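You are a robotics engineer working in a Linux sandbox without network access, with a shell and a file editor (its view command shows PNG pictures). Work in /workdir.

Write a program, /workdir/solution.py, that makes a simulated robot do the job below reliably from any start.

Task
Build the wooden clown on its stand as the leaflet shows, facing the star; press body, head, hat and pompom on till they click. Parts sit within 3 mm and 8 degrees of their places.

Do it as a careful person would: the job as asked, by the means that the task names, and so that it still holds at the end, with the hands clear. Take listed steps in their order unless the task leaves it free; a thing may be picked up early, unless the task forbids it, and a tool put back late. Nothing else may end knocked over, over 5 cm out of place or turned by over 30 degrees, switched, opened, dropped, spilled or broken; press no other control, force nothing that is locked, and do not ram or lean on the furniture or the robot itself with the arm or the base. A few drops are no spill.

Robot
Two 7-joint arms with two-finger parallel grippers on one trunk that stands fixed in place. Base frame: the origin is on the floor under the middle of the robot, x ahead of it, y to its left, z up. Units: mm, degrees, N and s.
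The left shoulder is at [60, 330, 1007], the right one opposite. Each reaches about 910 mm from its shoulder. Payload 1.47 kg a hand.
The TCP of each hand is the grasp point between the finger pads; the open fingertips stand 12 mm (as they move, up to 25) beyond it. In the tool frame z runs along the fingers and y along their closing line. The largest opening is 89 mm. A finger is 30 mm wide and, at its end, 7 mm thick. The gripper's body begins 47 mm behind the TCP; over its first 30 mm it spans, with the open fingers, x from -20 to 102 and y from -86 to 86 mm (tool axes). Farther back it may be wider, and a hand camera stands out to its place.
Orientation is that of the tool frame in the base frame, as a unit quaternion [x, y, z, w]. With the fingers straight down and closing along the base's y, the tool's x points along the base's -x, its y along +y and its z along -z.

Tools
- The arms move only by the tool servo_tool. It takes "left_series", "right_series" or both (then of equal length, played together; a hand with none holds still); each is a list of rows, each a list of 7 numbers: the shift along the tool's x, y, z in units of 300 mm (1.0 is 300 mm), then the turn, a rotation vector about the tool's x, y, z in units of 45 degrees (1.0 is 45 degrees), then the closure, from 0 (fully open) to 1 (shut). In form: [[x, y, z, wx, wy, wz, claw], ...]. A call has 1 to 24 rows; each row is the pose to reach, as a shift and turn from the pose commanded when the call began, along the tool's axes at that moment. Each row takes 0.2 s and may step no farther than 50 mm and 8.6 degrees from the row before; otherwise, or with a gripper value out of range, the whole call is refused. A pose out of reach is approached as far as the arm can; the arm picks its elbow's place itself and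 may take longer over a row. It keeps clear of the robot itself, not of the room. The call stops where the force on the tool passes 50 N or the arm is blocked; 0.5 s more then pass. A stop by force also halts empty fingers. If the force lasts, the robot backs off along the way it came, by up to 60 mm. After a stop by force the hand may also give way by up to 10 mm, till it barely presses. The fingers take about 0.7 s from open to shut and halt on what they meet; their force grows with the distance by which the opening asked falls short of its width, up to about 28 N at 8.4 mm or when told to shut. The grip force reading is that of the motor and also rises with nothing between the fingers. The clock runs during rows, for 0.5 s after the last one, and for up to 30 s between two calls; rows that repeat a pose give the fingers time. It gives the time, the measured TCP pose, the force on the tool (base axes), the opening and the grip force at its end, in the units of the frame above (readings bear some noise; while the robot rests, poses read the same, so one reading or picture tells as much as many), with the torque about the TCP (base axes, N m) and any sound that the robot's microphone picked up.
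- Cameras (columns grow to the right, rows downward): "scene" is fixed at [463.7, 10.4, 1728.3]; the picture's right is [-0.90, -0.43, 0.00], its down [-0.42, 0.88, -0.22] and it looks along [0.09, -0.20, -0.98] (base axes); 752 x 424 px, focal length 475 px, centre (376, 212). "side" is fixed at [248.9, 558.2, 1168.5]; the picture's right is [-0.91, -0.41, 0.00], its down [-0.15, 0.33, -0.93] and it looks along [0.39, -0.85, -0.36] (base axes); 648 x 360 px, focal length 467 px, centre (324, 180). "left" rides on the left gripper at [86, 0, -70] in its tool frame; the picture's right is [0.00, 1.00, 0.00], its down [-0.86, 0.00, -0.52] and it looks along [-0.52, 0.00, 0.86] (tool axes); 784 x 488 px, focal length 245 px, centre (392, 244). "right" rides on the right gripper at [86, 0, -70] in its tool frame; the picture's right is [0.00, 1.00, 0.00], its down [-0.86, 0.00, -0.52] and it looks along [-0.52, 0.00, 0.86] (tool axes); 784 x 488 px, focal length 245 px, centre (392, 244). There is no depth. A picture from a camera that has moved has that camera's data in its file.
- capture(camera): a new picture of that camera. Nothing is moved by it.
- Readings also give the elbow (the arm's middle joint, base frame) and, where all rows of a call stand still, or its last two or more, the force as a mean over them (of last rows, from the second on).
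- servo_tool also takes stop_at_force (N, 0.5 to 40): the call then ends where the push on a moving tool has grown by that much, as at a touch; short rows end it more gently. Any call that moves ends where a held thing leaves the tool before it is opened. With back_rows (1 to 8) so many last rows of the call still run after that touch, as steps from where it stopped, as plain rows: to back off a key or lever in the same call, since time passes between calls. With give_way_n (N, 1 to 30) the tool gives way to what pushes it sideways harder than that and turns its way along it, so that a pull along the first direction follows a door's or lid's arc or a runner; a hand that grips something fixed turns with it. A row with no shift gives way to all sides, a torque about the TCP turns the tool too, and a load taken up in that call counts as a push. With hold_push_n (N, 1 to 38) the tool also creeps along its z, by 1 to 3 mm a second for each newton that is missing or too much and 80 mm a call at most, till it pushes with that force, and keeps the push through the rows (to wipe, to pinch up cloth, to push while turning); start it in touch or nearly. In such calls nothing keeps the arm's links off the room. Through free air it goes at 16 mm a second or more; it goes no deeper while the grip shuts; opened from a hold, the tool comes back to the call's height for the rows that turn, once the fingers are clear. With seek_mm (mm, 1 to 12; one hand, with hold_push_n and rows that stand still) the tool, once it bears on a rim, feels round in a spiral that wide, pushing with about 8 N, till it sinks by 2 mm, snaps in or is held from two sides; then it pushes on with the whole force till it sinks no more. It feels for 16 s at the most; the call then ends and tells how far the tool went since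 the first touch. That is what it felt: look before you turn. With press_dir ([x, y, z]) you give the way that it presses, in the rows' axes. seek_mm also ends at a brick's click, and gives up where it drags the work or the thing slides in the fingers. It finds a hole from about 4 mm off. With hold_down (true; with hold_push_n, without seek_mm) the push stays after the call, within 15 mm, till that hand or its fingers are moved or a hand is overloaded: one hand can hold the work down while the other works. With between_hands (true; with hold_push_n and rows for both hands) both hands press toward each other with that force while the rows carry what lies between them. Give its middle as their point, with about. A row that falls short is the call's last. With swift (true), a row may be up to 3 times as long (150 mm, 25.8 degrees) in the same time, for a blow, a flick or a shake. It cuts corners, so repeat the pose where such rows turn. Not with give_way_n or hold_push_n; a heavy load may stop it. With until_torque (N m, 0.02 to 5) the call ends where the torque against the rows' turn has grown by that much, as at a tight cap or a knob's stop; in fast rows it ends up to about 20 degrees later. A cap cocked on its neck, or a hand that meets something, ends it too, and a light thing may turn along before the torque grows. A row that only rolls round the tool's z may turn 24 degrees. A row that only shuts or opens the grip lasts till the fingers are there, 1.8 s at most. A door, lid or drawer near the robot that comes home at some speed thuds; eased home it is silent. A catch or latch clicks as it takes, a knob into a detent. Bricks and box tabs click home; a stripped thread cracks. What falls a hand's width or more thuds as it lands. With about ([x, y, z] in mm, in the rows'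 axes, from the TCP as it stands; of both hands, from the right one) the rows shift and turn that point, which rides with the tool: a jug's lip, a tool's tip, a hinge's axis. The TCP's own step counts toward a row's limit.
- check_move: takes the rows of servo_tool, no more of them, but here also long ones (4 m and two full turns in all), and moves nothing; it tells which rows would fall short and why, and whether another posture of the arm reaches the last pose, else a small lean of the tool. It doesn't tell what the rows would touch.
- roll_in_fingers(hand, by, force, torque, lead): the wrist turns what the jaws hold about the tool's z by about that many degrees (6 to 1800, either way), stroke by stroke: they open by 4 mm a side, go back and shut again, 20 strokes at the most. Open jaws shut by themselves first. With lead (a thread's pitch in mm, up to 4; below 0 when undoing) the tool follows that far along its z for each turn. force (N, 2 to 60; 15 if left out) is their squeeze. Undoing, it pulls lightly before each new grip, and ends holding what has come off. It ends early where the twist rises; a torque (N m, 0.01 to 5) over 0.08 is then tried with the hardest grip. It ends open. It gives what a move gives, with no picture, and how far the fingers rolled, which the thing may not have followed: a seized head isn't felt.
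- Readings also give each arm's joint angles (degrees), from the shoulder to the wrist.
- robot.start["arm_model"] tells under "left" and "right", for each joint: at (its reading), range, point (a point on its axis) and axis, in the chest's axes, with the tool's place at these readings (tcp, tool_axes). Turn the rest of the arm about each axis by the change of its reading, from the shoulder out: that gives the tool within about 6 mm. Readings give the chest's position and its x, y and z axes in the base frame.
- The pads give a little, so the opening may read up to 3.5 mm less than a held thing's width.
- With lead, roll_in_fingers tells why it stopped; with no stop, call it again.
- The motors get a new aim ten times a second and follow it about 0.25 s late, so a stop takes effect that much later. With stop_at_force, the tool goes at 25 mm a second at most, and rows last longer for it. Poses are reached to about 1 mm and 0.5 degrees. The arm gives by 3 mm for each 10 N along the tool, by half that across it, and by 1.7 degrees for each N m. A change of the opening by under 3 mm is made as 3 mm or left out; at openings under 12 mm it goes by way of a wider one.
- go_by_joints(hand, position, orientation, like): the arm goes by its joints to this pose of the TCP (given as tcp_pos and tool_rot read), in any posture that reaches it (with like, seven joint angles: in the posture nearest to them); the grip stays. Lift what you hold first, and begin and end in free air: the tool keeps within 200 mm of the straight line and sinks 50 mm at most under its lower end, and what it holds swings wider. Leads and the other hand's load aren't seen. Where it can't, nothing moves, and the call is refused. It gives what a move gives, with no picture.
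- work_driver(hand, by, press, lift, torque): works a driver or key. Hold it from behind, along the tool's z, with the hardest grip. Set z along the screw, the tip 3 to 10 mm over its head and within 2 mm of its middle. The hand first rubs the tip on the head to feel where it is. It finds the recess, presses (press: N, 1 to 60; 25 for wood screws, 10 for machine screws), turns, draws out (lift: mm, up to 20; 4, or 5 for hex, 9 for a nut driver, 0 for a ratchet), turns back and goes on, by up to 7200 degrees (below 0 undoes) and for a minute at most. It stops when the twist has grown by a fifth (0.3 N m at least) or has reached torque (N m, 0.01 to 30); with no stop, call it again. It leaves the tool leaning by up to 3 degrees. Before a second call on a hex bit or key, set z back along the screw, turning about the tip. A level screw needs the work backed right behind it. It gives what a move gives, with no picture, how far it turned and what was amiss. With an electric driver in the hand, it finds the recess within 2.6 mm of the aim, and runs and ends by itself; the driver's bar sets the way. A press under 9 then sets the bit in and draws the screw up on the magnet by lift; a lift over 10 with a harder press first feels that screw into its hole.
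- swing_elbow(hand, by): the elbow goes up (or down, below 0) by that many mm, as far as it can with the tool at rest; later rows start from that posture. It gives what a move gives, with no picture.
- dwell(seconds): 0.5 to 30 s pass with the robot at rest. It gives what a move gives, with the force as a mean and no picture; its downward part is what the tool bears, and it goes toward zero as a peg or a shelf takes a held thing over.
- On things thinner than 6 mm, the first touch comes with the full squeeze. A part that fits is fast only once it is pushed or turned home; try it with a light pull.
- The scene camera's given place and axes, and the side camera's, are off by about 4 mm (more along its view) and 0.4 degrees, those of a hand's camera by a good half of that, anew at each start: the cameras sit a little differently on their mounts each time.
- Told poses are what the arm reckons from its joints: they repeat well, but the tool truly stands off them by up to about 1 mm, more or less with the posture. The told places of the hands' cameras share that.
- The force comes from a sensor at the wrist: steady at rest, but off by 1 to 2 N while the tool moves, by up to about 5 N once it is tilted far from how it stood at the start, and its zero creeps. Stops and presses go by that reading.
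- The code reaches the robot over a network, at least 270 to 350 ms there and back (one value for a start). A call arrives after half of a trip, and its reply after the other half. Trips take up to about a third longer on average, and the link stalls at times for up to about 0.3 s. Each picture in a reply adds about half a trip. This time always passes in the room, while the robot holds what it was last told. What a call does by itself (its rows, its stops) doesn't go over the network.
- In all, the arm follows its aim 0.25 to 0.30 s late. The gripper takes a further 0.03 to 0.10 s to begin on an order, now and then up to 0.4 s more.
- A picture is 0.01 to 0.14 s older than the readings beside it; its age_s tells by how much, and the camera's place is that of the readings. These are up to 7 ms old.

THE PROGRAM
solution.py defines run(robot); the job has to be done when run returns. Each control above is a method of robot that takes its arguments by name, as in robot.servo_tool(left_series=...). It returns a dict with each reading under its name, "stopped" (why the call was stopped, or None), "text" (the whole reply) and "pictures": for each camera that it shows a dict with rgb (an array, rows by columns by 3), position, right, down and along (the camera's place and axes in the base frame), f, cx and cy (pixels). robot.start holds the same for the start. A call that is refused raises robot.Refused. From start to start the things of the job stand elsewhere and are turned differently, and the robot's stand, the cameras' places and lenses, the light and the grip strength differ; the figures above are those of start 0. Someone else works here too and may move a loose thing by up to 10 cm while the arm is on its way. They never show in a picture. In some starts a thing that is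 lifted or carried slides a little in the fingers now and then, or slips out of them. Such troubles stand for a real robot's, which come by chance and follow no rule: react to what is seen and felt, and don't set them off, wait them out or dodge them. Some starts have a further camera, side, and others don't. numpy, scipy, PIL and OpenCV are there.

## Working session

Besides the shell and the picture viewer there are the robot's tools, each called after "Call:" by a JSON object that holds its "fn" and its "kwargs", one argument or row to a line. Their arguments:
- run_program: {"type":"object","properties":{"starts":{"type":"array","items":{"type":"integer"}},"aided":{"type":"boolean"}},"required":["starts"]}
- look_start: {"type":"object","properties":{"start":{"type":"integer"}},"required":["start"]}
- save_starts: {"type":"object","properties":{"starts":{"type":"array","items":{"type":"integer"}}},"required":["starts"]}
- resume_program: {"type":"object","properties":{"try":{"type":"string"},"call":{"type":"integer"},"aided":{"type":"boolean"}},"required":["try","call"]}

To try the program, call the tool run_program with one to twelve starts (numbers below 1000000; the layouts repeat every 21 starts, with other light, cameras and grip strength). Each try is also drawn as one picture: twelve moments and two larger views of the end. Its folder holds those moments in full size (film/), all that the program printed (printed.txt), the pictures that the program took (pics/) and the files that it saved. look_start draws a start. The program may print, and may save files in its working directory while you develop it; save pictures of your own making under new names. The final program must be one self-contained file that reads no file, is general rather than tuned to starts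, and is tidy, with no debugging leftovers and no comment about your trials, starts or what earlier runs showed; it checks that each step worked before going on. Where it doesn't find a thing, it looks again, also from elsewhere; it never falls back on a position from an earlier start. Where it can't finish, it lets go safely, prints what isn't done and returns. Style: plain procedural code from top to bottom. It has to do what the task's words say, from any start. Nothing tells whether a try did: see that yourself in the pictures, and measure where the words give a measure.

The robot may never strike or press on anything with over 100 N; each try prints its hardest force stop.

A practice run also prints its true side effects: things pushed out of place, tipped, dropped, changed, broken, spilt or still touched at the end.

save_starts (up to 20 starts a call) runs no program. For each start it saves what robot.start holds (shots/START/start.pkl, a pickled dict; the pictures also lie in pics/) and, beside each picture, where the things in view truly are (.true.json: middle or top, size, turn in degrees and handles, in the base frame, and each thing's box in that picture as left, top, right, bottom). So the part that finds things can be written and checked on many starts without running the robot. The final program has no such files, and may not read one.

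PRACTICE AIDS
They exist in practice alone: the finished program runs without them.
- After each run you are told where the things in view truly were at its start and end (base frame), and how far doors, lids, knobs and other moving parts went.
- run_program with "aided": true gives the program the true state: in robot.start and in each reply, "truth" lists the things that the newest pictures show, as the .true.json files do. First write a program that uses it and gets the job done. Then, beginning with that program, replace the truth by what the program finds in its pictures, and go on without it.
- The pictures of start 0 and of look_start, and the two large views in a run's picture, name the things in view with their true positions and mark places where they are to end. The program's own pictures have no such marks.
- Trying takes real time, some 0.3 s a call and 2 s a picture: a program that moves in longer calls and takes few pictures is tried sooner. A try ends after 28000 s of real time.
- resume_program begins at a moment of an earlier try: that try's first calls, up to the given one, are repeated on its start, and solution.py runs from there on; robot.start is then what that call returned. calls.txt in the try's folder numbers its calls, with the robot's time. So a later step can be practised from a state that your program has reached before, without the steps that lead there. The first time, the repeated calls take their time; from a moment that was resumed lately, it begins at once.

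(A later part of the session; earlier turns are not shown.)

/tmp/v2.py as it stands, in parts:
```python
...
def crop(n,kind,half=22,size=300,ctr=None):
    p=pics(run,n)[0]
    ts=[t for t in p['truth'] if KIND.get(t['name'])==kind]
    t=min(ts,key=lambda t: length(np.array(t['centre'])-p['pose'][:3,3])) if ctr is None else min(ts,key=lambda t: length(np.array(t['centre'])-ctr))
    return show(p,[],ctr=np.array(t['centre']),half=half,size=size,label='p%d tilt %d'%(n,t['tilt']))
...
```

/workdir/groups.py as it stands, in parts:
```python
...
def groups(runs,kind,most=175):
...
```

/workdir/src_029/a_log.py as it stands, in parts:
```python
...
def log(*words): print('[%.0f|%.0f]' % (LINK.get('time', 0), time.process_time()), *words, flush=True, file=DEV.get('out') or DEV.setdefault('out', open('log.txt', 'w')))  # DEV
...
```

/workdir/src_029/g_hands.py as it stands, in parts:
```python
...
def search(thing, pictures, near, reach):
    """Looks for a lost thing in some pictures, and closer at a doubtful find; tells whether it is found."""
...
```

Call:
{"fn": "run_program", "kwargs": {
  "starts": [110,111,112,113,114,115,116,117,118,119,120]
}}

```text
start 110: the program ran to its end; ended at 1996 s after 1060 calls; force stops 0; side effects: none; picture: runs/029_start110/film.png
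truly, at the start (base frame, mm): doll stand middle [669.0, -18.0, 777.0], turned -80.0 degrees; clown shoe middle [545.0, -324.0, 747.0], turned 89.0 degrees; ankle frill middle [781.0, -59.0, 744.0], turned -60.0 degrees; striped leg bead middle [673.0, 180.0, 752.0], turned -120.0 degrees; clown arm middle [569.0, 57.0, 750.0], turned 125.0 degrees; clown shoe middle [797.0, -199.0, 747.0], turned 175.0 degrees; ankle frill middle [743.0, -185.0, 744.0], turned 81.0 degrees; striped leg bead middle [576.0, 176.0, 752.0], turned 77.0 degrees; clown arm middle [774.0, 105.0, 745.0], turned 171.0 degrees; neck ruff middle [613.0, -143.0, 744.0], turned 21.0 degrees; yarn hair ring middle [566.0, -216.0, 744.0], turned -176.0 degrees; wooden balloon middle [725.0, 117.0, 801.0], turned -90.0 degrees; clown body middle [643.0, -296.0, 759.0], turned -94.0 degrees; clown head middle [750.0, -292.0, 756.0], turned -152.0 degrees; clown hat middle [765.0, -110.0, 756.0], turned -74.0 degrees; pompom middle [588.0, 53.0, 748.0], turned 108.0 degrees
truly, at the end (base frame, mm): doll stand middle [671.0, -18.0, 777.0], turned -80.0 degrees; clown shoe middle [659.0, -6.0, 760.0], turned -80.0 degrees; ankle frill middle [674.0, -33.0, 771.0], turned -58.0 degrees; striped leg bead middle [668.0, -4.0, 787.0], turned 97.0 degrees; clown arm middle [678.0, -55.0, 840.0], turned -79.0 degrees; clown shoe middle [664.0, -35.0, 760.0], turned -81.0 degrees; ankle frill middle [668.0, -4.0, 771.0], turned 94.0 degrees; striped leg bead middle [673.0, -33.0, 787.0], turned -87.0 degrees; clown arm middle [664.0, 19.0, 840.0], turned 101.0 degrees; neck ruff middle [670.0, -18.0, 857.0], turned 140.0 degrees; yarn hair ring middle [670.0, -18.0, 905.0], turned -124.0 degrees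; wooden balloon middle [708.0, -51.0, 800.0], turned 104.0 degrees; clown body middle [671.0, -18.0, 837.0], turned -80.0 degrees; clown head middle [668.0, -19.0, 891.0], turned -80.0 degrees; clown hat middle [671.0, -19.0, 926.0], turned -77.0 degrees; pompom middle [671.0, -19.0, 943.0], turned 74.0 degrees
the clown is built

start 111: the program ran to its end; ended at 1732 s after 990 calls; force stops 0; side effects: none; picture: runs/029_start111/film.png
truly, at the start (base frame, mm): doll stand middle [726.0, -87.0, 777.0], turned -112.0 degrees; clown shoe middle [730.0, 54.0, 747.0], turned -53.0 degrees; ankle frill middle [539.0, 210.0, 744.0], turned -160.0 degrees; striped leg bead middle [622.0, 188.0, 752.0], turned 95.0 degrees; clown arm middle [551.0, 17.0, 751.0], turned -8.0 degrees; clown shoe middle [792.0, 56.0, 747.0], turned -134.0 degrees; ankle frill middle [599.0, -30.0, 744.0], turned -104.0 degrees; striped leg bead middle [769.0, -213.0, 752.0], turned -173.0 degrees; clown arm middle [566.0, -17.0, 752.0], turned 114.0 degrees; neck ruff middle [584.0, -174.0, 744.0], turned -121.0 degrees; yarn hair ring middle [620.0, -385.0, 744.0], turned -45.0 degrees; wooden balloon middle [725.0, 117.0, 801.0], turned -90.0 degrees; clown body middle [717.0, -344.0, 759.0], turned 173.0 degrees; clown head middle [555.0, -270.0, 756.0], turned 72.0 degrees; clown hat middle [657.0, -219.0, 756.0], turned 1.0 degrees; pompom middle [674.0, 47.0, 748.0], turned -152.0 degrees
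truly, at the end (base frame, mm): doll stand middle [726.0, -90.0, 777.0], turned -113.0 degrees; clown shoe middle [711.0, -100.0, 760.0], turned -113.0 degrees; ankle frill middle [720.0, -105.0, 771.0], turned -130.0 degrees; striped leg bead middle [733.0, -76.0, 787.0], turned -178.0 degrees; clown arm middle [711.0, -125.0, 840.0], turned -113.0 degrees; clown shoe middle [723.0, -73.0, 760.0], turned -113.0 degrees; ankle frill middle [733.0, -77.0, 771.0], turned -21.0 degrees; striped leg bead middle [720.0, -103.0, 787.0], turned -69.0 degrees; clown arm middle [741.0, -56.0, 840.0], turned 66.0 degrees; neck ruff middle [726.0, -91.0, 857.0], turned 165.0 degrees; yarn hair ring middle [725.0, -90.0, 905.0], turned 128.0 degrees; wooden balloon middle [736.0, -140.0, 801.0], turned 3.0 degrees; clown body middle [726.0, -90.0, 837.0], turned -113.0 degrees; clown head middle [723.0, -89.0, 891.0], turned -114.0 degrees; clown hat middle [725.0, -90.0, 926.0], turned -177.0 degrees; pompom middle [725.0, -90.0, 943.0], turned -111.0 degrees
the clown is built

start 112: the program ran to its end; ended at 1552 s after 896 calls; force stops 0; side effects: none; picture: runs/029_start112/film.png
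truly, at the start (base frame, mm): doll stand middle [631.0, -70.0, 777.0], turned 158.0 degrees; clown shoe middle [518.0, -112.0, 747.0], turned -65.0 degrees; ankle frill middle [632.0, -171.0, 744.0], turned -98.0 degrees; striped leg bead middle [592.0, 30.0, 752.0], turned -10.0 degrees; clown arm middle [530.0, 112.0, 745.0], turned -9.0 degrees; clown shoe middle [768.0, -54.0, 747.0], turned -170.0 degrees; ankle frill middle [755.0, -305.0, 744.0], turned 45.0 degrees; striped leg bead middle [781.0, -168.0, 752.0], turned -26.0 degrees; clown arm middle [639.0, 124.0, 750.0], turned 70.0 degrees; neck ruff middle [527.0, -270.0, 744.0], turned -81.0 degrees; yarn hair ring middle [539.0, -342.0, 744.0], turned -176.0 degrees; wooden balloon middle [725.0, 67.0, 801.0], turned -90.0 degrees; clown body middle [790.0, 21.0, 759.0], turned -2.0 degrees; clown head middle [606.0, -265.0, 756.0], turned 174.0 degrees; clown hat middle [705.0, -173.0, 756.0], turned 108.0 degrees; pompom middle [715.0, -390.0, 748.0], turned -99.0 degrees
truly, at the end (base frame, mm): doll stand middle [631.0, -69.0, 777.0], turned 160.0 degrees; clown shoe middle [649.0, -65.0, 760.0], turned 160.0 degrees; ankle frill middle [645.0, -74.0, 771.0], turned 148.0 degrees; striped leg bead middle [645.0, -74.0, 787.0], turned -128.0 degrees; clown arm middle [666.0, -82.0, 840.0], turned -20.0 degrees; clown shoe middle [621.0, -54.0, 760.0], turned 159.0 degrees; ankle frill middle [618.0, -64.0, 771.0], turned 95.0 degrees; striped leg bead middle [617.0, -63.0, 787.0], turned 77.0 degrees; clown arm middle [596.0, -55.0, 840.0], turned 156.0 degrees; neck ruff middle [631.0, -69.0, 857.0], turned -57.0 degrees; yarn hair ring middle [631.0, -68.0, 905.0], turned 165.0 degrees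; wooden balloon middle [584.0, -77.0, 800.0], turned -35.0 degrees; clown body middle [631.0, -69.0, 837.0], turned 160.0 degrees; clown head middle [632.0, -66.0, 891.0], turned 161.0 degrees; clown hat middle [631.0, -68.0, 926.0], turned 30.0 degrees; pompom middle [631.0, -68.0, 944.0], turned -32.0 degrees
the shoe has slid in the fingers
the bead is not where it was
the clown is built

start 113: the program ran to its end; ended at 1337 s after 738 calls; force stops 0; side effects: clown arm on the floor; picture: runs/029_start113/film.png
truly, at the start (base frame, mm): doll stand middle [700.0, -45.0, 777.0], turned -90.0 degrees; clown shoe middle [532.0, -30.0, 747.0], turned -112.0 degrees; ankle frill middle [757.0, 46.0, 744.0], turned 51.0 degrees; striped leg bead middle [603.0, -167.0, 752.0], turned -131.0 degrees; clown arm middle [629.0, -257.0, 745.0], turned 43.0 degrees; clown shoe middle [668.0, -142.0, 747.0], turned 74.0 degrees; ankle frill middle [665.0, 190.0, 744.0], turned 106.0 degrees; striped leg bead middle [616.0, 52.0, 752.0], turned -128.0 degrees; clown arm middle [578.0, -12.0, 745.0], turned 38.0 degrees; neck ruff middle [762.0, -195.0, 744.0], turned -171.0 degrees; yarn hair ring middle [597.0, -34.0, 744.0], turned -3.0 degrees; wooden balloon middle [725.0, 117.0, 801.0], turned -90.0 degrees; clown body middle [637.0, -326.0, 759.0], turned -154.0 degrees; clown head middle [772.0, -46.0, 756.0], turned -122.0 degrees; clown hat middle [750.0, -295.0, 756.0], turned 22.0 degrees; pompom middle [510.0, 89.0, 748.0], turned 103.0 degrees
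truly, at the end (base frame, mm): doll stand middle [698.0, -47.0, 777.0], turned -91.0 degrees; clown shoe middle [688.0, -62.0, 760.0], turned -90.0 degrees; ankle frill middle [698.0, -32.0, 771.0], turned 122.0 degrees; striped leg bead middle [698.0, -62.0, 787.0], turned -140.0 degrees; clown arm middle [699.0, -9.0, 841.0], turned 90.0 degrees; clown shoe middle [688.0, -33.0, 760.0], turned -91.0 degrees; ankle frill middle [697.0, -62.0, 771.0], turned 106.0 degrees; striped leg bead middle [699.0, -32.0, 787.0], turned -32.0 degrees; clown arm middle [530.0, -45.0, 5.0], turned -6.0 degrees; neck ruff middle [767.0, -208.0, 744.0], turned -170.0 degrees; yarn hair ring middle [597.0, -34.0, 744.0], turned -3.0 degrees; wooden balloon middle [725.0, 121.0, 801.0], turned -100.0 degrees; clown body middle [698.0, -47.0, 837.0], turned -91.0 degrees; clown head middle [772.0, -46.0, 756.0], turned -122.0 degrees; clown hat middle [750.0, -295.0, 756.0], turned 22.0 degrees; pompom middle [510.0, 89.0, 748.0], turned 103.0 degrees
the arm missed its peg
the arm slipped out of the right hand
the arm has slid in the fingers
the arm slipped out of the left hand
the arm is nowhere to be seen
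the arm is nowhere to be seen
the arm is nowhere to be seen
not done: the balloon is not mounted
not done: the head is not mounted
not done: the ruff is not mounted
not done: the hair is not mounted
not done: the hat is not mounted
not done: the arm is not mounted
not done: the pompom is not mounted
the clown is not finished

start 114: the program ran to its end; ended at 1791 s after 1029 calls; force stops 0; side effects: none; picture: runs/029_start114/film.png
truly, at the start (base frame, mm): doll stand middle [706.0, -52.0, 777.0], turned -92.0 degrees; clown shoe middle [568.0, -361.0, 747.0], turned 70.0 degrees; ankle frill middle [596.0, -208.0, 744.0], turned 27.0 degrees; striped leg bead middle [629.0, -121.0, 752.0], turned 100.0 degrees; clown arm middle [756.0, 69.0, 745.0], turned -135.0 degrees; clown shoe middle [705.0, -143.0, 747.0], turned 89.0 degrees; ankle frill middle [527.0, -141.0, 744.0], turned -56.0 degrees; striped leg bead middle [567.0, -58.0, 752.0], turned -111.0 degrees; clown arm middle [586.0, 179.0, 750.0], turned 4.0 degrees; neck ruff middle [681.0, -313.0, 744.0], turned 120.0 degrees; yarn hair ring middle [785.0, -309.0, 744.0], turned 75.0 degrees; wooden balloon middle [725.0, 117.0, 801.0], turned -90.0 degrees; clown body middle [815.0, -104.0, 759.0], turned 149.0 degrees; clown head middle [702.0, -185.0, 756.0], turned 73.0 degrees; clown hat middle [774.0, -240.0, 756.0], turned 171.0 degrees; pompom middle [628.0, 41.0, 748.0], turned -1.0 degrees
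truly, at the end (base frame, mm): doll stand middle [706.0, -57.0, 777.0], turned -93.0 degrees; clown shoe middle [696.0, -70.0, 760.0], turned -95.0 degrees; ankle frill middle [707.0, -42.0, 771.0], turned 67.0 degrees; striped leg bead middle [706.0, -72.0, 787.0], turned 110.0 degrees; clown arm middle [705.0, -94.0, 840.0], turned -91.0 degrees; clown shoe middle [697.0, -41.0, 760.0], turned -92.0 degrees; ankle frill middle [706.0, -71.0, 771.0], turned 106.0 degrees; striped leg bead middle [707.0, -42.0, 787.0], turned -60.0 degrees; clown arm middle [708.0, -19.0, 840.0], turned 87.0 degrees; neck ruff middle [706.0, -57.0, 857.0], turned -91.0 degrees; yarn hair ring middle [706.0, -57.0, 905.0], turned 138.0 degrees; wooden balloon middle [735.0, -96.0, 800.0], turned 11.0 degrees; clown body middle [706.0, -57.0, 837.0], turned -92.0 degrees; clown head middle [704.0, -57.0, 891.0], turned -92.0 degrees; clown hat middle [707.0, -57.0, 926.0], turned -149.0 degrees; pompom middle [707.0, -57.0, 943.0], turned 87.0 degrees
the clown is built

start 115: the program ran to its end; ended at 1624 s after 926 calls; force stops 0; side effects: none; picture: runs/029_start115/film.png
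truly, at the start (base frame, mm): doll stand middle [698.0, -131.0, 777.0], turned -89.0 degrees; clown shoe middle [577.0, -15.0, 747.0], turned -2.0 degrees; ankle frill middle [563.0, -169.0, 744.0], turned 151.0 degrees; striped leg bead middle [522.0, -66.0, 752.0], turned -155.0 degrees; clown arm middle [715.0, 70.0, 750.0], turned 127.0 degrees; clown shoe middle [544.0, -218.0, 747.0], turned -102.0 degrees; ankle frill middle [597.0, -88.0, 744.0], turned -163.0 degrees; striped leg bead middle [806.0, -165.0, 752.0], turned -71.0 degrees; clown arm middle [646.0, 143.0, 757.0], turned -36.0 degrees; neck ruff middle [725.0, -369.0, 744.0], turned -32.0 degrees; yarn hair ring middle [742.0, -237.0, 744.0], turned 69.0 degrees; wooden balloon middle [725.0, 117.0, 801.0], turned -90.0 degrees; clown body middle [819.0, -14.0, 759.0], turned 102.0 degrees; clown head middle [531.0, -317.0, 756.0], turned 96.0 degrees; clown hat middle [643.0, -262.0, 756.0], turned -94.0 degrees; pompom middle [646.0, 197.0, 748.0], turned -110.0 degrees
truly, at the end (base frame, mm): doll stand middle [697.0, -132.0, 777.0], turned -90.0 degrees; clown shoe middle [687.0, -117.0, 760.0], turned -90.0 degrees; ankle frill middle [697.0, -117.0, 771.0], turned -168.0 degrees; striped leg bead middle [697.0, -147.0, 787.0], turned -173.0 degrees; clown arm middle [697.0, -95.0, 840.0], turned 90.0 degrees; clown shoe middle [688.0, -147.0, 760.0], turned -89.0 degrees; ankle frill middle [697.0, -147.0, 771.0], turned -47.0 degrees; striped leg bead middle [697.0, -117.0, 787.0], turned -9.0 degrees; clown arm middle [697.0, -170.0, 840.0], turned -93.0 degrees; neck ruff middle [697.0, -132.0, 857.0], turned -35.0 degrees; yarn hair ring middle [697.0, -132.0, 905.0], turned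 39.0 degrees; wooden balloon middle [727.0, -170.0, 800.0], turned -46.0 degrees; clown body middle [697.0, -132.0, 837.0], turned -90.0 degrees; clown head middle [694.0, -132.0, 891.0], turned -89.0 degrees; clown hat middle [697.0, -132.0, 926.0], turned 16.0 degrees; pompom middle [697.0, -133.0, 943.0], turned -129.0 degrees
the arm has slid in the fingers
the clown is built

start 116: the program ran to its end; ended at 1858 s after 1042 calls; force stops 0; side effects: none; picture: runs/029_start116/film.png
truly, at the start (base frame, mm): doll stand middle [700.0, -45.0, 777.0], turned -90.0 degrees; clown shoe middle [763.0, -186.0, 747.0], turned 120.0 degrees; ankle frill middle [664.0, -151.0, 744.0], turned -113.0 degrees; striped leg bead middle [590.0, 185.0, 752.0], turned -82.0 degrees; clown arm middle [754.0, -59.0, 747.0], turned -122.0 degrees; clown shoe middle [586.0, -151.0, 747.0], turned -167.0 degrees; ankle frill middle [535.0, 23.0, 744.0], turned 159.0 degrees; striped leg bead middle [597.0, -4.0, 752.0], turned 143.0 degrees; clown arm middle [585.0, -51.0, 752.0], turned 134.0 degrees; neck ruff middle [554.0, -269.0, 744.0], turned 174.0 degrees; yarn hair ring middle [683.0, -335.0, 744.0], turned -179.0 degrees; wooden balloon middle [725.0, 117.0, 801.0], turned -90.0 degrees; clown body middle [782.0, 8.0, 759.0], turned -7.0 degrees; clown head middle [782.0, -335.0, 756.0], turned -26.0 degrees; clown hat middle [693.0, -225.0, 756.0], turned -114.0 degrees; pompom middle [763.0, -232.0, 748.0], turned 107.0 degrees
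truly, at the end (base frame, mm): doll stand middle [703.0, -47.0, 777.0], turned -90.0 degrees; clown shoe middle [693.0, -31.0, 760.0], turned -90.0 degrees; ankle frill middle [703.0, -32.0, 771.0], turned 73.0 degrees; striped leg bead middle [703.0, -32.0, 787.0], turned -15.0 degrees; clown arm middle [703.0, -9.0, 840.0], turned 90.0 degrees; clown shoe middle [693.0, -62.0, 760.0], turned -90.0 degrees; ankle frill middle [703.0, -62.0, 771.0], turned -104.0 degrees; striped leg bead middle [703.0, -61.0, 787.0], turned -155.0 degrees; clown arm middle [702.0, -84.0, 840.0], turned -92.0 degrees; neck ruff middle [702.0, -47.0, 857.0], turned -22.0 degrees; yarn hair ring middle [702.0, -46.0, 905.0], turned -70.0 degrees; wooden balloon middle [735.0, -85.0, 800.0], turned 16.0 degrees; clown body middle [703.0, -47.0, 837.0], turned -90.0 degrees; clown head middle [700.0, -47.0, 891.0], turned -91.0 degrees; clown hat middle [702.0, -47.0, 926.0], turned -15.0 degrees; pompom middle [702.0, -46.0, 943.0], turned 162.0 degrees
the clown is built

start 117: the program ran to its end; ended at 2204 s after 1246 calls; force stops 0; side effects: none; picture: runs/029_start117/film.png
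truly, at the start (base frame, mm): doll stand middle [700.0, -145.0, 777.0], turned -90.0 degrees; clown shoe middle [776.0, -308.0, 747.0], turned -132.0 degrees; ankle frill middle [650.0, -52.0, 744.0], turned -60.0 degrees; striped leg bead middle [560.0, 121.0, 752.0], turned -8.0 degrees; clown arm middle [613.0, -110.0, 745.0], turned 32.0 degrees; clown shoe middle [805.0, -83.0, 747.0], turned 122.0 degrees; ankle frill middle [565.0, -444.0, 744.0], turned -180.0 degrees; striped leg bead middle [594.0, -215.0, 752.0], turned -74.0 degrees; clown arm middle [747.0, -229.0, 745.0], turned 134.0 degrees; neck ruff middle [626.0, -293.0, 744.0], turned -80.0 degrees; yarn hair ring middle [798.0, -166.0, 744.0], turned -35.0 degrees; wooden balloon middle [725.0, 17.0, 801.0], turned -90.0 degrees; clown body middle [654.0, -451.0, 759.0], turned -116.0 degrees; clown head middle [560.0, -306.0, 756.0], turned 2.0 degrees; clown hat middle [573.0, -162.0, 756.0], turned 29.0 degrees; pompom middle [693.0, -51.0, 748.0], turned 95.0 degrees
truly, at the end (base frame, mm): doll stand middle [698.0, -148.0, 777.0], turned -91.0 degrees; clown shoe middle [689.0, -133.0, 760.0], turned -92.0 degrees; ankle frill middle [698.0, -162.0, 771.0], turned 42.0 degrees; striped leg bead middle [699.0, -133.0, 787.0], turned -153.0 degrees; clown arm middle [697.0, -185.0, 840.0], turned -93.0 degrees; clown shoe middle [688.0, -163.0, 760.0], turned -92.0 degrees; ankle frill middle [699.0, -132.0, 771.0], turned -109.0 degrees; striped leg bead middle [699.0, -163.0, 787.0], turned -26.0 degrees; clown arm middle [700.0, -110.0, 840.0], turned 87.0 degrees; neck ruff middle [698.0, -147.0, 857.0], turned 158.0 degrees; yarn hair ring middle [698.0, -148.0, 905.0], turned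 -87.0 degrees; wooden balloon middle [727.0, -195.0, 800.0], turned 43.0 degrees; clown body middle [698.0, -148.0, 837.0], turned -91.0 degrees; clown head middle [695.0, -148.0, 891.0], turned -90.0 degrees; clown hat middle [698.0, -148.0, 926.0], turned -37.0 degrees; pompom middle [698.0, -149.0, 943.0], turned 45.0 degrees
the body slipped out of the right hand
the arm missed its peg
the arm missed its peg
the arm missed its peg
the arm has slid in the fingers
the pompom slipped out of the right hand
the clown is built

start 118: the program ran to its end; ended at 1947 s after 1067 calls; force stops 0; side effects: none; picture: runs/029_start118/film.png
truly, at the start (base frame, mm): doll stand middle [678.0, 11.0, 777.0], turned 176.0 degrees; clown shoe middle [796.0, 135.0, 747.0], turned -128.0 degrees; ankle frill middle [796.0, -9.0, 744.0], turned 1.0 degrees; striped leg bead middle [755.0, -221.0, 752.0], turned 61.0 degrees; clown arm middle [613.0, 35.0, 747.0], turned 71.0 degrees; clown shoe middle [629.0, -106.0, 747.0], turned -19.0 degrees; ankle frill middle [664.0, -184.0, 744.0], turned 58.0 degrees; striped leg bead middle [568.0, -147.0, 752.0], turned -83.0 degrees; clown arm middle [628.0, 109.0, 758.0], turned 97.0 degrees; neck ruff middle [677.0, -353.0, 744.0], turned -8.0 degrees; yarn hair ring middle [749.0, -138.0, 744.0], turned 62.0 degrees; wooden balloon middle [725.0, 117.0, 801.0], turned -90.0 degrees; clown body middle [582.0, -223.0, 759.0], turned -172.0 degrees; clown head middle [754.0, -329.0, 756.0], turned -135.0 degrees; clown hat middle [608.0, -364.0, 756.0], turned 15.0 degrees; pompom middle [559.0, -42.0, 748.0], turned -47.0 degrees
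truly, at the end (base frame, mm): doll stand middle [677.0, 12.0, 777.0], turned 176.0 degrees; clown shoe middle [692.0, 21.0, 760.0], turned 175.0 degrees; ankle frill middle [662.0, 13.0, 771.0], turned -98.0 degrees; striped leg bead middle [692.0, 11.0, 787.0], turned 6.0 degrees; clown arm middle [715.0, 9.0, 840.0], turned -5.0 degrees; clown shoe middle [663.0, 23.0, 760.0], turned 175.0 degrees; ankle frill middle [691.0, 11.0, 771.0], turned -5.0 degrees; striped leg bead middle [662.0, 13.0, 787.0], turned -61.0 degrees; clown arm middle [639.0, 14.0, 840.0], turned 175.0 degrees; neck ruff middle [677.0, 12.0, 857.0], turned 29.0 degrees; yarn hair ring middle [676.0, 12.0, 905.0], turned -14.0 degrees; wooden balloon middle [632.0, -9.0, 800.0], turned 40.0 degrees; clown body middle [677.0, 12.0, 837.0], turned 176.0 degrees; clown head middle [677.0, 15.0, 891.0], turned 176.0 degrees; clown hat middle [676.0, 11.0, 926.0], turned 141.0 degrees; pompom middle [675.0, 11.0, 943.0], turned 36.0 degrees
the arm slipped out of the right hand
the frill slipped out of the right hand
the bead slipped out of the right hand
the bead slipped out of the right hand
the clown is built

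start 119: the program ran to its end; ended at 1662 s after 942 calls; force stops 0; side effects: none; picture: runs/029_start119/film.png
truly, at the start (base frame, mm): doll stand middle [683.0, -47.0, 777.0], turned -1.0 degrees; clown shoe middle [800.0, -13.0, 747.0], turned 53.0 degrees; ankle frill middle [566.0, 57.0, 744.0], turned 85.0 degrees; striped leg bead middle [542.0, 210.0, 752.0], turned -62.0 degrees; clown arm middle [582.0, 113.0, 757.0], turned 100.0 degrees; clown shoe middle [520.0, 74.0, 747.0], turned -171.0 degrees; ankle frill middle [562.0, -62.0, 744.0], turned -31.0 degrees; striped leg bead middle [569.0, 3.0, 752.0], turned 166.0 degrees; clown arm middle [663.0, 160.0, 752.0], turned -10.0 degrees; neck ruff middle [750.0, -272.0, 744.0], turned 125.0 degrees; yarn hair ring middle [733.0, -183.0, 744.0], turned 23.0 degrees; wooden balloon middle [725.0, 117.0, 801.0], turned -90.0 degrees; clown body middle [615.0, -153.0, 759.0], turned 114.0 degrees; clown head middle [812.0, 101.0, 756.0], turned 47.0 degrees; clown hat middle [692.0, -346.0, 756.0], turned 130.0 degrees; pompom middle [826.0, -118.0, 748.0], turned 77.0 degrees
truly, at the end (base frame, mm): doll stand middle [682.0, -46.0, 777.0], turned -1.0 degrees; clown shoe middle [667.0, -56.0, 760.0], turned -1.0 degrees; ankle frill middle [667.0, -45.0, 771.0], turned -43.0 degrees; striped leg bead middle [667.0, -46.0, 787.0], turned -119.0 degrees; clown arm middle [644.0, -45.0, 840.0], turned 178.0 degrees; clown shoe middle [696.0, -56.0, 760.0], turned -2.0 degrees; ankle frill middle [697.0, -46.0, 771.0], turned -66.0 degrees; striped leg bead middle [697.0, -47.0, 787.0], turned 126.0 degrees; clown arm middle [719.0, -47.0, 840.0], turned -3.0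 degrees; neck ruff middle [682.0, -45.0, 857.0], turned 137.0 degrees; yarn hair ring middle [681.0, -46.0, 905.0], turned 148.0 degrees; wooden balloon middle [721.0, -18.0, 800.0], turned -128.0 degrees; clown body middle [682.0, -46.0, 837.0], turned -1.0 degrees; clown head middle [682.0, -49.0, 891.0], turned 0.0 degrees; clown hat middle [681.0, -46.0, 926.0], turned -105.0 degrees; pompom middle [681.0, -46.0, 943.0], turned 1.0 degrees
the ruff is not where it was
the clown is built

start 120: the program ran to its end; ended at 2154 s after 1196 calls; force stops 0; side effects: yard treetop tipped; yard treetop was pushed out of place; picture: runs/029_start120/film.png
truly, at the start (base frame, mm): doll stand middle [677.0, -88.0, 777.0], turned 83.0 degrees; clown shoe middle [634.0, 41.0, 747.0], turned 145.0 degrees; ankle frill middle [530.0, -19.0, 744.0], turned -177.0 degrees; striped leg bead middle [587.0, -159.0, 752.0], turned -102.0 degrees; clown arm middle [651.0, 171.0, 752.0], turned -83.0 degrees; clown shoe middle [651.0, -345.0, 747.0], turned -179.0 degrees; ankle frill middle [557.0, 195.0, 744.0], turned -168.0 degrees; striped leg bead middle [508.0, 53.0, 752.0], turned -98.0 degrees; clown arm middle [849.0, 10.0, 747.0], turned 72.0 degrees; neck ruff middle [764.0, -244.0, 744.0], turned 33.0 degrees; yarn hair ring middle [808.0, -164.0, 744.0], turned 0.0 degrees; wooden balloon middle [725.0, 117.0, 801.0], turned -90.0 degrees; clown body middle [811.0, -344.0, 759.0], turned -93.0 degrees; clown head middle [664.0, -209.0, 756.0], turned 107.0 degrees; clown hat middle [564.0, -273.0, 756.0], turned 72.0 degrees; pompom middle [729.0, 66.0, 748.0], turned 66.0 degrees
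truly, at the end (base frame, mm): doll stand middle [680.0, -87.0, 777.0], turned 84.0 degrees; clown shoe middle [691.0, -73.0, 760.0], turned 84.0 degrees; ankle frill middle [678.0, -102.0, 771.0], turned 89.0 degrees; striped leg bead middle [681.0, -72.0, 787.0], turned -95.0 degrees; clown arm middle [676.0, -125.0, 840.0], turned -96.0 degrees; clown shoe middle [688.0, -103.0, 760.0], turned 84.0 degrees; ankle frill middle [681.0, -72.0, 771.0], turned -109.0 degrees; striped leg bead middle [679.0, -102.0, 787.0], turned 161.0 degrees; clown arm middle [684.0, -50.0, 840.0], turned 83.0 degrees; neck ruff middle [680.0, -88.0, 857.0], turned 33.0 degrees; yarn hair ring middle [680.0, -88.0, 905.0], turned -19.0 degrees; wooden balloon middle [659.0, -47.0, 800.0], turned -132.0 degrees; clown body middle [680.0, -87.0, 837.0], turned 84.0 degrees; clown head middle [683.0, -87.0, 891.0], turned 85.0 degrees; clown hat middle [680.0, -87.0, 926.0], turned -117.0 degrees; pompom middle [680.0, -87.0, 943.0], turned 121.0 degrees
the ruff is not where it was
the head slipped out of the left hand
the clown is built
```

```bash
cd /workdir; grep -n "SETBACK\|== \|HEARD" runs/029_start113/log.txt | cut -c1-150 | awk -F'[][|]' '$2>780' | head -50
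```

```text
716:[784|195] == arm mount right tilt 67 width 14.2
762:[823|199] SETBACK the arm missed its peg
764:[823|199] == arm mount right tilt 32 width 14.2
771:[840|200] SETBACK the arm slipped out of the right hand
833:[885|216] == arm pick right tilt 44 width 15.0
850:[909|217] == arm pass left tilt 18 width 13.6
875:[940|220] == arm mount left tilt 18 width 13.6
956:[1023|235] == arm pick left tilt 46 width 16.0
976:[1056|236] SETBACK the arm has slid in the fingers
978:[1056|238] == arm pass right tilt 60 width 13.6
983:[1068|240] HEARD  thud, thud
985:[1071|240] HEARD  thud
986:[1071|240] SETBACK the arm slipped out of the left hand
1036:[1163|243] SETBACK the arm is nowhere to be seen
1093:[1249|249] SETBACK the arm is nowhere to be seen
1142:[1337|253] SETBACK the arm is nowhere to be seen
```

View /workdir/runs/029_start120/film.png

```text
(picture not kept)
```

```bash
cd /workdir; awk -F'[][|]' '$2>=990 && $2<=1072' runs/029_start113/log.txt | grep -v "candidate\|picture" | cut -c1-200 | tail -32; echo; grep -n "SETBACK\|== \|HEARD\|found again" runs/029_start120/log.txt | cut -c1-150 | awk -F'[][|]' '$2>1250 && $2<1700'
```

```text
[1023|227] watch right no. 0 cost 7.1 range 133 slope 17 azimuth 95
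[1023|231] inspected arm score 1.54 
[1023|235] plan arm left total 13.6 first 4.3 grips 4694 186
[1023|235] == arm pick left tilt 46 width 16.0
[1034|235] hop right [ 529.6 -172.3 1013.9] q [ 10.  -6.   5. 120.  10.  53.  39.] dq [ 6.  0. -6.  0. -1. -0.  0.] None
[1036|235] hop right [ 400. -330. 1090.] q [-13. -44.   8. 140.  10.  65. -14.] dq [ 1.  0. -1.  0. -0.  0.  0.] None
[1040|235] hop left [546.1 243.5 972.5] q [ 26.  -4.  -8. 126. -34.  49.  61.] dq [-1. -0.  1. -0.  0. -0.  0.] None
[1043|235] hop left [519.4 -30.1 803.2] q [ 61.  30. -14. 114. -70.  37. 133.] dq [-1. -0.  1. -0. -1.  1.  1.] None
[1046|235] glide left [519.4 -30.5 803.3] err [ 0.   0.  -0.1] F [0.3 0.3 1.5] w 38.4 
[1046|235] still there? arm support 0.93 of 106 moved [ 0.9  0.1 -0.1] [0.1 0.3 0.9] 
[1047|235] glide left [529.1 -28.2 795.5] err [0.2 0.1 0.6] F [0.4 0.1 1.5] w 38.4 
[1050|235] glide left [551.9 -20.4 771.4] err [ 0.2  0.8 -0.7] F [0.5 0.3 1.5] w 38.4 
[1051|235] glide left [551.5 -20.5 772.6] err [-0.4 -0.1  0.2] F [0.3 0.1 1.6] w 38.4 
[1052|235] glide left [551.5 -21.4 773.7] err [ 0.  -0.9  1.1] F [-0.1 -0.2  3.9] w 12.5 
[1052|235] gripped arm opening 12.5 of 16.0
[1055|235] glide left [551.4 -20.4 807.9] err [-0.1  1.  -0.8] F [0.3 0.4 1.2] w 12.5 
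[1056|235] glide left [551.6 -20.5 807.8] err [ 0.3 -0.9  0.5] F [0.4 0.2 1.3] w 12.5 
[1056|235]   rival score 0.54 support 0.28 against 0.30 0.15 
[1056|236]   rival score 0.54 support 0.28 against 0.30 0.15 
[1056|236]   rival score 1.54 support 0.86 against 0.30 0.15 
[1056|236] hold arm 1 support 0.86 of 100 score 1.54 shift [3.5 3.7 3.1] turn [-12.9   9.3   8.4]  LOOSE SLID marked 0.00
[1056|236] SETBACK the arm has slid in the fingers
[1056|238] plan arm left total 8.6 first 0.0 grips 4425 127
[1056|238] == arm pass right tilt 60 width 13.6
[1056|239] meeting [622.9  49.2 854.3] cost 3.4 84 tools [array([ 0. ,  0.9, -0.5]), array([-0.3, -0.8, -0.6])]
[1056|240] route left by [0, np.int32(59), np.int32(1)] of 181 tries 2
[1064|240] hop left [579.9  -5.  844.1] q [ 49.  32. -10. 100. -35.  45.  52.] dq [-1. -0.  1. -0. -1.  0.  0.] None
[1066|240] hop left [576.6 -34.6 884.7] q [ 42.  32.  -7.  88.  -1.  55. -26.] dq [-1.  0.  2. -0. -1.  0.  0.] None
[1068|240] HEARD  thud, thud
[1068|240] hop left [594.2  29.4 844.5] q [ 20.  41.   2.  80.  22.  68. -81.] dq [ 16. -10.  -5.  11. -21. -17.  47.] stopped (left hand): the held thing left the tool; the commanded pose is now the 
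[1071|240] HEARD  thud
[1071|240] SETBACK the arm slipped out of the left hand

1218:[1298|200] == head pick right tilt 19 width 46.4
1235:[1329|200] == head pass left tilt 45 width 46.4
1261:[1358|203] == head mount left tilt 45 width 46.4
1269:[1376|204] SETBACK the head slipped out of the left hand
1380:[1511|224] found again head [689.6 231.1 762.8] score 1.35 
1417:[1545|251] == head pick left tilt 15 width 48.0
1434:[1586|252] == head pass right tilt 15 width 46.4
1464:[1620|256] == head mount right tilt 15 width 46.4
1524:[1681|262] HEARD  snap
1535:[1686|263] == hair pick right tilt 30 width 44.0
```

```bash
cd /workdir; cat > slips.py <<'EOF'
import re,glob,numpy as np
def vec(s): return np.array([float(x) for x in s.split()])
for f in sorted(glob.glob('runs/0[12][0-9]_*/log.txt')):
    if f[5:8]<'018' or f[5:8] in('025','026','027','028'): continue
    L=open(f).read().split('\n')
    for i,l in enumerate(L):
        m=re.search(r'SETBACK the (\w+) slipped out of the (\w+)',l)
        if not m: continue
        kind,hand=m.groups()
        mv=[x for x in L[:i] if re.search(r'\] (hop|glide) '+hand,x)][-2:]
        P=[vec(re.search(r'%s \[([^\]]*)\]'%hand,x).group(1)) for x in mv]
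        tag=[x for x in L[:i] if '] ==' in x][-1].split('== ')[1].split(' tilt')[0]
        fa=next((x for x in L[i:] if 'found again '+kind in x),None)
        F=vec(re.search(r'%s \[([^\]]*)\]'%kind,fa).group(1)) if fa else None
        print(f[5:-8].replace('_start',':'),tag,mv[1].split()[1],'from',P[0].round().astype(int),'to',P[1].round().astype(int),'left' if 'left the tool' in mv[1] else '', 'found',None if F is None else F[:2].round().astype(int), 'd', None if F is None else int(min(np.linalg.norm((P[0]+t*(P[1]-P[0])-F)[:2]) for t in np.linspace(0,1,20))))
EOF
./py slips.py; awk -F'[][|]' '$2>=1350 && $2<=1377' runs/029_start120/log.txt | grep -v "candidate\|picture" | cut -c1-200 | tail -9
```

```text
018:28 arm pass left hop from [ 612 -139  922] to [ 620 -146  930] left found [ 754 -150] d 134
018:37 shoe mount right hop from [ 730 -110  802] to [675 -23 922] left found [541  28] d 143
019:44 shoe mount right glide from [ 661 -105  855] to [ 660 -104  844] left found None d None
019:48 shoe mount right hop from [638 -90 865] to [678 -94 866] left found [588 -78] d 51
019:48 hair mount right hop from [ 622 -379  803] to [ 642 -330  809] left found [ 618 -338] d 18
020:37 body pass left hop from [ 766 -334  808] to [ 703 -258  806] left found [ 716 -252] d 13
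020:37 body pass left hop from [ 715 -240  810] to [ 667 -247  850] left found [ 698 -270] d 26
020:37 ruff mount right hop from [ 762 -209  802] to [ 717 -198  936] left found [ 726 -162] d 37
020:37 head mount right hop from [562  -6 881] to [600 -47 887] left found [565  -8] d 1
024:104 head mount right hop from [ 762 -190  814] to [ 709 -271  828] left found [ 603 -282] d 105
024:105 bead mount right hop from [650  72 820] to [611  44 860] left found [624 -90] d 134
029:113 arm mount right hop from [ 631 -158  858] to [621   7 901] left found [ 783 -147] d 152
029:113 arm pass right hop from [577 -35 885] to [594  29 844] left found None d None
029:117 body mount right hop from [ 689 -465  844] to [ 708 -361  847] left found [ 690 -333] d 33
029:117 pompom mount right hop from [628 -62 889] to [621 -73 961] left found [ 608 -102] d 32
029:118 arm pick right glide from [598  42 767] to [598  42 802]  found [593  67] d 26
029:118 frill mount right hop from [ 664 -184  806] to [ 695 -130  818] left found [ 687 -149] d 2
029:118 bead mount right hop from [ 625 -161  826] to [674  12 871] left found [635 -76] d 13
029:118 bead mount right hop from [ 648 -200  804] to [ 700 -282  869] left found [ 644 -131] d 68
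029:120 head mount left hop from [662  48 920] to [672 -90 934] left found [690 231] d 184
[1358|203] == head mount left tilt 45 width 46.4
[1360|203] glide right [ 574.4 -148.3  912.9] err [-0.2 -0.3  0.3] F [ 0.3  0.2 -0.7] w 54.9 
[1363|203] hop right [ 492.6 -235.3 1026.4] q [ -4. -11.   3. 123.  32.  68. -73.] dq [ 1.  0. -1.  0. -0. -0.  0.] None
[1365|203] hop right [ 400. -330. 1090.] q [-11. -44.   7. 140.   9.  65. -13.] dq [ 1. -0. -1.  0. -1. -0.  1.] None
[1366|204] route left by [0, np.int32(167), np.int32(1)] of 191 tries 26
[1370|204] hop left [581.6  34.5 814.1] q [ 27.  40.   2.  85.   3.  62. 114.] dq [ 1. -0. -1.  0.  1. -0. -0.] None
[1372|204] hop left [662.2  48.2 919.8] q [ 42.  31.  -9.  92. -47.  49. 104.] dq [ 1.  0. -1.  0.  0. -0. -0.] None
[1374|204] hop left [672.3 -90.2 933.6] q [ 51.  49. -11.  62. -41.  60.  91.] dq [-4. -8.  1. 13. -2. -4.  5.] stopped (left hand): the held thing left the tool; the commanded pose is now the measure
[1376|204] SETBACK the head slipped out of the left hand
```

```bash
cd /workdir; grep "picture" runs/029_start120/log.txt | awk -F'[][|]' '($2>1376 && $2<1600) || $2<150' | cut -c1-60 | tr '\n' ';'; ./py - <<'EOF'
from PIL import Image
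import glob
fs=sorted(glob.glob('/workdir/runs/029_start120/film/*'))
print(fs)
ims=[Image.open(fs[i]).convert('RGB') for i in (0,8,9,11)]
print(ims[0].size)
W=Image.new('RGB',(1200,420))
for k,im in enumerate(ims):
    w,h=im.size
    W.paste(im.crop((int(w*.2),int(h*.62),int(w*.52),h)).resize((300*1,210*1),Image.LANCZOS).resize((600,420)).resize((600,420)) if False else im.crop((int(w*.24),int(h*.64),int(w*.46),h)).resize((300,300),Image.LANCZOS),(k*300,0))
W.crop((0,0,1200,300)).save('/tmp/a.png')
EOF
```

```text
[18|1] picture p001 right ;[24|2] picture p002 right ;[31|2] picture p003 right ;[38|2] picture p004 right ;[45|2] picture p005 right ;[52|2] picture p006 right ;[63|2] picture p007 left ;[69|3] picture p008 left ;[77|3] picture p009 left ;[86|3] picture p010 left ;[91|3] picture p011 left ;[98|3] picture p012 left ;[143|45] picture p013 right shoe pick;[1391|205] picture p179 right head mount;[1403|206] picture p180 right head mount;[1411|207] picture p181 right head mount;[1422|211] picture p182 right head mount;[1431|212] picture p183 right head mount;[1437|212] picture p184 right head mount;[1443|214] picture p185 right head mount;[1448|214] picture p186 right head mount;[1453|214] picture p187 right head mount;[1459|214] picture p188 right head mount;[1464|215] picture p189 right head mount;[1471|215] picture p190 right head mount;[1481|215] picture p191 left head mount;[1486|215] picture p192 left head mount;[1490|215] picture p193 left head mount;[1496|215] picture p194 left head mount;[1502|216] picture p195 left head mount;[1506|216] picture p196 left head mount;[1527|225] picture p197 left head mount;[1537|226] picture p198 left head mount;[1545|227] picture p199 left head mount;[1578|252] picture p200 left head pick;[1586|252] picture p201 left head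 pick;['/workdir/runs/029_start120/film/00_0s.png', '/workdir/runs/029_start120/film/01_47s.png', '/workdir/runs/029_start120/film/02_97s.png', '/workdir/runs/029_start120/film/03_213s.png', '/workdir/runs/029_start120/film/04_327s.png', '/workdir/runs/029_start120/film/05_499s.png', '/workdir/runs/029_start120/film/06_722s.png', '/workdir/runs/029_start120/film/07_893s.png', '/workdir/runs/029_start120/film/08_1103s.png', '/workdir/runs/029_start120/film/09_1429s.png', '/workdir/runs/029_start120/film/10_1760s.png', '/workdir/runs/029_start120/film/11_2154s.png']
(640, 400)
```

View /tmp/a.png

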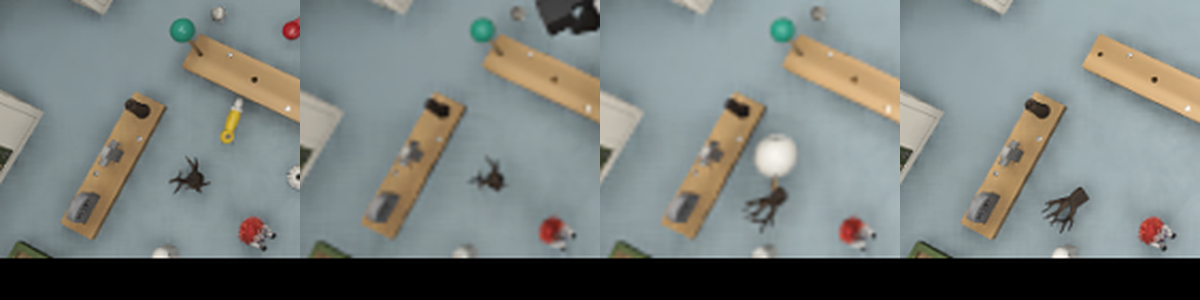

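```bash
cd /workdir; grep "SETBACK\|== arm\|hold arm\|descended arm\|line up\|entered\|gripped arm\|SEAT arm" runs/029_start117/log.txt | awk -F'[][|]' '$2>850 && $2<1500' | cut -c1-175 | head -70
```

```text
[856|160] == arm pick right tilt 12 width 16.0
[878|160] gripped arm opening 15.1 of 16.0
[880|160] hold arm 1 support 0.90 of 131 score 1.63 shift [ 0.3 -0.6  0.4] turn [-0.2  0.3 -0.1]    marked -0.01
[880|160] == arm pass left tilt 49 width 13.6
[899|164] hold arm 2 support 0.84 of 234 score 1.51 shift [ 0.5 -0.6 -0.2] turn [-0.8 -0.5 -0.7]    marked -0.02
[907|164] gripped arm opening 13.7 of 13.6
[911|164] hold arm 2 support 0.78 of 206 score 1.41 shift [0.3 0.1 0. ] turn [ 0.5 -0.5  5.4]  LOOSE  marked 0.35
[911|164] == arm mount left tilt 49 width 13.6
[943|170] hold arm 3 support 0.65 of 380 score 1.27 shift [ 0.3 -0.1 -0. ] turn [-0.1  0.8 -1.2]    marked 0.90
[943|170]   line up: shift [ 0.1 -0.5 -9.9] swing 1.4
[947|171] hold arm 2 support 0.64 of 243 score 1.10 shift [-0.2 -0.   0.3] turn [ 0.2 -0.1  0.3]    marked 1.54
[947|171]   line up: shift [0.3 0.9 1.1] swing 1.0
[954|171]   entered at tap 0
[955|172] hold arm 2 support 0.58 of 211 score 0.95 shift [-0.3 -0.1 -0. ] turn [-0.3 -0.2 -1. ]    marked 0.00
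[955|172] descended arm side 0.6 height 0.8 of 0 tilt 0.7 spin 0.4 hand [0.2 0.4 0.8] F [ 0.6  0.  -0.1]
[960|172] SEAT arm side 1.4 height -0.3 tilt 2.9 spin -0.4 None TRUE 
[989|179] == arm pick left tilt 41 width 13.6
[1012|179] gripped arm opening 13.1 of 13.6
[1015|179] hold arm 1 support 0.52 of 89 score 0.97 shift [-0.9  0.2  0.8] turn [ 2.9  1.7 -3.2]  LOOSE  marked 0.00
[1015|179] == arm mount left tilt 72 width 13.6
[1039|183] hold arm 3 support 0.61 of 147 score 1.12 shift [ 1.1 -0.2 -1. ] turn [ 0.9  6.1 -1.5]  LOOSE  marked 0.08
[1039|183]   line up: shift [  1.3  -3.1 -12. ] swing 6.0
[1043|183] hold arm 2 support 0.51 of 132 score 0.86 shift [0.2 0.1 0. ] turn [ 0.2 -0.2  0.2]    marked 1.24
[1043|184]   line up: shift [-0.1 -0.3  1.3] swing 0.7
[1051|184] hold arm 2 support 0.42 of 131 score 0.77 shift [-0.  -0.5 -0.8] turn [-0.9  0.4  1.4]    marked -0.08
[1051|185] descended arm side 1.1 height 9.1 of 0 tilt 1.8 spin -1.0 hand [0.3 0.6 7.6] F [ 0.5 -0.3  0.6]
[1055|185] SETBACK the arm missed its peg
[1055|185] == arm mount left tilt 68 width 13.6
[1084|188] hold arm 3 support 0.48 of 211 score 0.97 shift [ 0.2 -0.  -0.1] turn [ 0.4 -0.7 -1.6]    marked 0.06
[1084|188]   line up: shift [ -0.9   0.6 -10.4] swing 2.7
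[1088|188] hold arm 2 support 0.38 of 161 score 0.74 shift [ 0.4  0.4 -0.4] turn [0.  1.  0.8]    marked 1.24
[1092|189]   line up: shift [ 1.1 -0.6  0.7] swing 0.4
[1098|189] hold arm 2 support 0.37 of 161 score 0.71 shift [-0.4 -0.5  0.3] turn [0.1 0.9 0.8]    marked -0.16
[1102|190] descended arm side 0.2 height 9.8 of 0 tilt 0.7 spin -0.1 hand [-0.3 -0.3  9.6] F [0.3 0.2 0.3]
[1104|190] SETBACK the arm missed its peg
[1126|194] SEAT arm side 2.0 height 0.0 tilt 1.3 spin -3.4 None TRUE 
[1126|194] == arm mount left tilt 69 width 13.6
[1153|197] hold arm 3 support 0.56 of 202 score 1.08 shift [-0.7 -0.3  0.7] turn [0.3 0.1 0. ]    marked 0.06
[1153|197]   line up: shift [-1.5 -0.8 -9.4] swing 0.6
[1157|198] hold arm 2 support 0.42 of 158 score 0.79 shift [ 0.4  0.  -0.3] turn [0.4 0.9 0. ]    marked 1.24
[1160|198]   line up: shift [ 0.8 -0.5  1. ] swing 0.2
[1167|198] hold arm 2 support 0.43 of 155 score 0.84 shift [ 0.4 -0.5 -0.6] turn [-46.9   4.4 -37. ]   SLID marked 0.05
[1167|199] descended arm side 6.7 height 13.6 of 0 tilt 59.7 spin -0.7 hand [-0.7  0.2  8.9] F [ 0.8 -0.1  0.7]
[1170|199] SETBACK the arm missed its peg
[1170|200] == arm pass right tilt 41 width 15.0
[1199|205] hold arm 2 support 0.64 of 188 score 1.16 shift [-1.3  2.1  2.4] turn [ 32.1 -11.9  32.8]  LOOSE SLID marked 0.73
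[1199|205] SETBACK the arm has slid in the fingers
[1199|207] == arm pass right tilt 0 width 53.8
[1225|211] hold arm 2 support 0.66 of 180 score 1.14 shift [-0.5  0.1  0.1] turn [ 0.3 -0.1  0.1]    marked 0.05
[1232|211] gripped arm opening 52.4 of 53.8
[1236|211] hold arm 2 support 0.73 of 258 score 1.29 shift [ 0.1  0.5 -0.2] turn [0.9 0.7 0.8]    marked 0.49
[1236|211] == arm pass left tilt 150 width 15.0
[1261|215] hold arm 2 support 0.85 of 257 score 1.48 shift [0.2 0.1 0.3] turn [ 0.7 -0.  -0.3]    marked 0.09
[1268|215] gripped arm opening 16.4 of 15.0
[1271|215] hold arm 2 support 0.83 of 225 score 1.30 shift [-0.2  0.3  1.2] turn [5.4 1.7 3.7]  LOOSE  marked 0.00
[1271|215] == arm pass right tilt 30 width 13.6
[1296|218] hold arm 2 support 0.77 of 266 score 1.21 shift [-0.7 -0.2  1.2] turn [ 0.2 -0.6 -0.3]    marked 0.44
[1304|219] gripped arm opening 13.1 of 13.6
[1308|219] hold arm 2 support 0.73 of 191 score 0.99 shift [0.3 0.1 0.4] turn [-0.6  5.6  1. ]  LOOSE  marked 0.06
[1308|219] == arm mount right tilt 30 width 13.6
[1334|222] hold arm 3 support 0.71 of 289 score 1.20 shift [-1.   0.2  1.4] turn [-0.8 -6.9 -2.5]  LOOSE  marked 0.93
[1334|222]   line up: shift [  0.2  -1.4 -10.6] swing 7.3
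[1339|222] hold arm 2 support 0.75 of 193 score 1.23 shift [ 0.1  0.1 -0.2] turn [-0.4 -0.   0.2]    marked 1.24
[1339|223]   line up: shift [-0.5  0.6 -0.3] swing 0.3
[1345|223]   entered at tap 0
[1346|223] hold arm 2 support 0.69 of 167 score 1.11 shift [-0.4 -0.1 -0. ] turn [ 0.6 -0.9  0.2]    marked 0.00
[1346|223] descended arm side 0.4 height -0.1 of 0 tilt 2.0 spin -0.3 hand [-0.6 -0.2  0.4] F [ 0.2  0.  -0.1]
[1352|224] SEAT arm side 0.6 height 0.2 tilt 3.2 spin 0.9 None TRUE 
[1413|235]   line up: shift [-0.6  0.4 -9.9] swing 1.9
[1417|235]   line up: shift [ 0.6 -0.   2. ] swing 0.7
```

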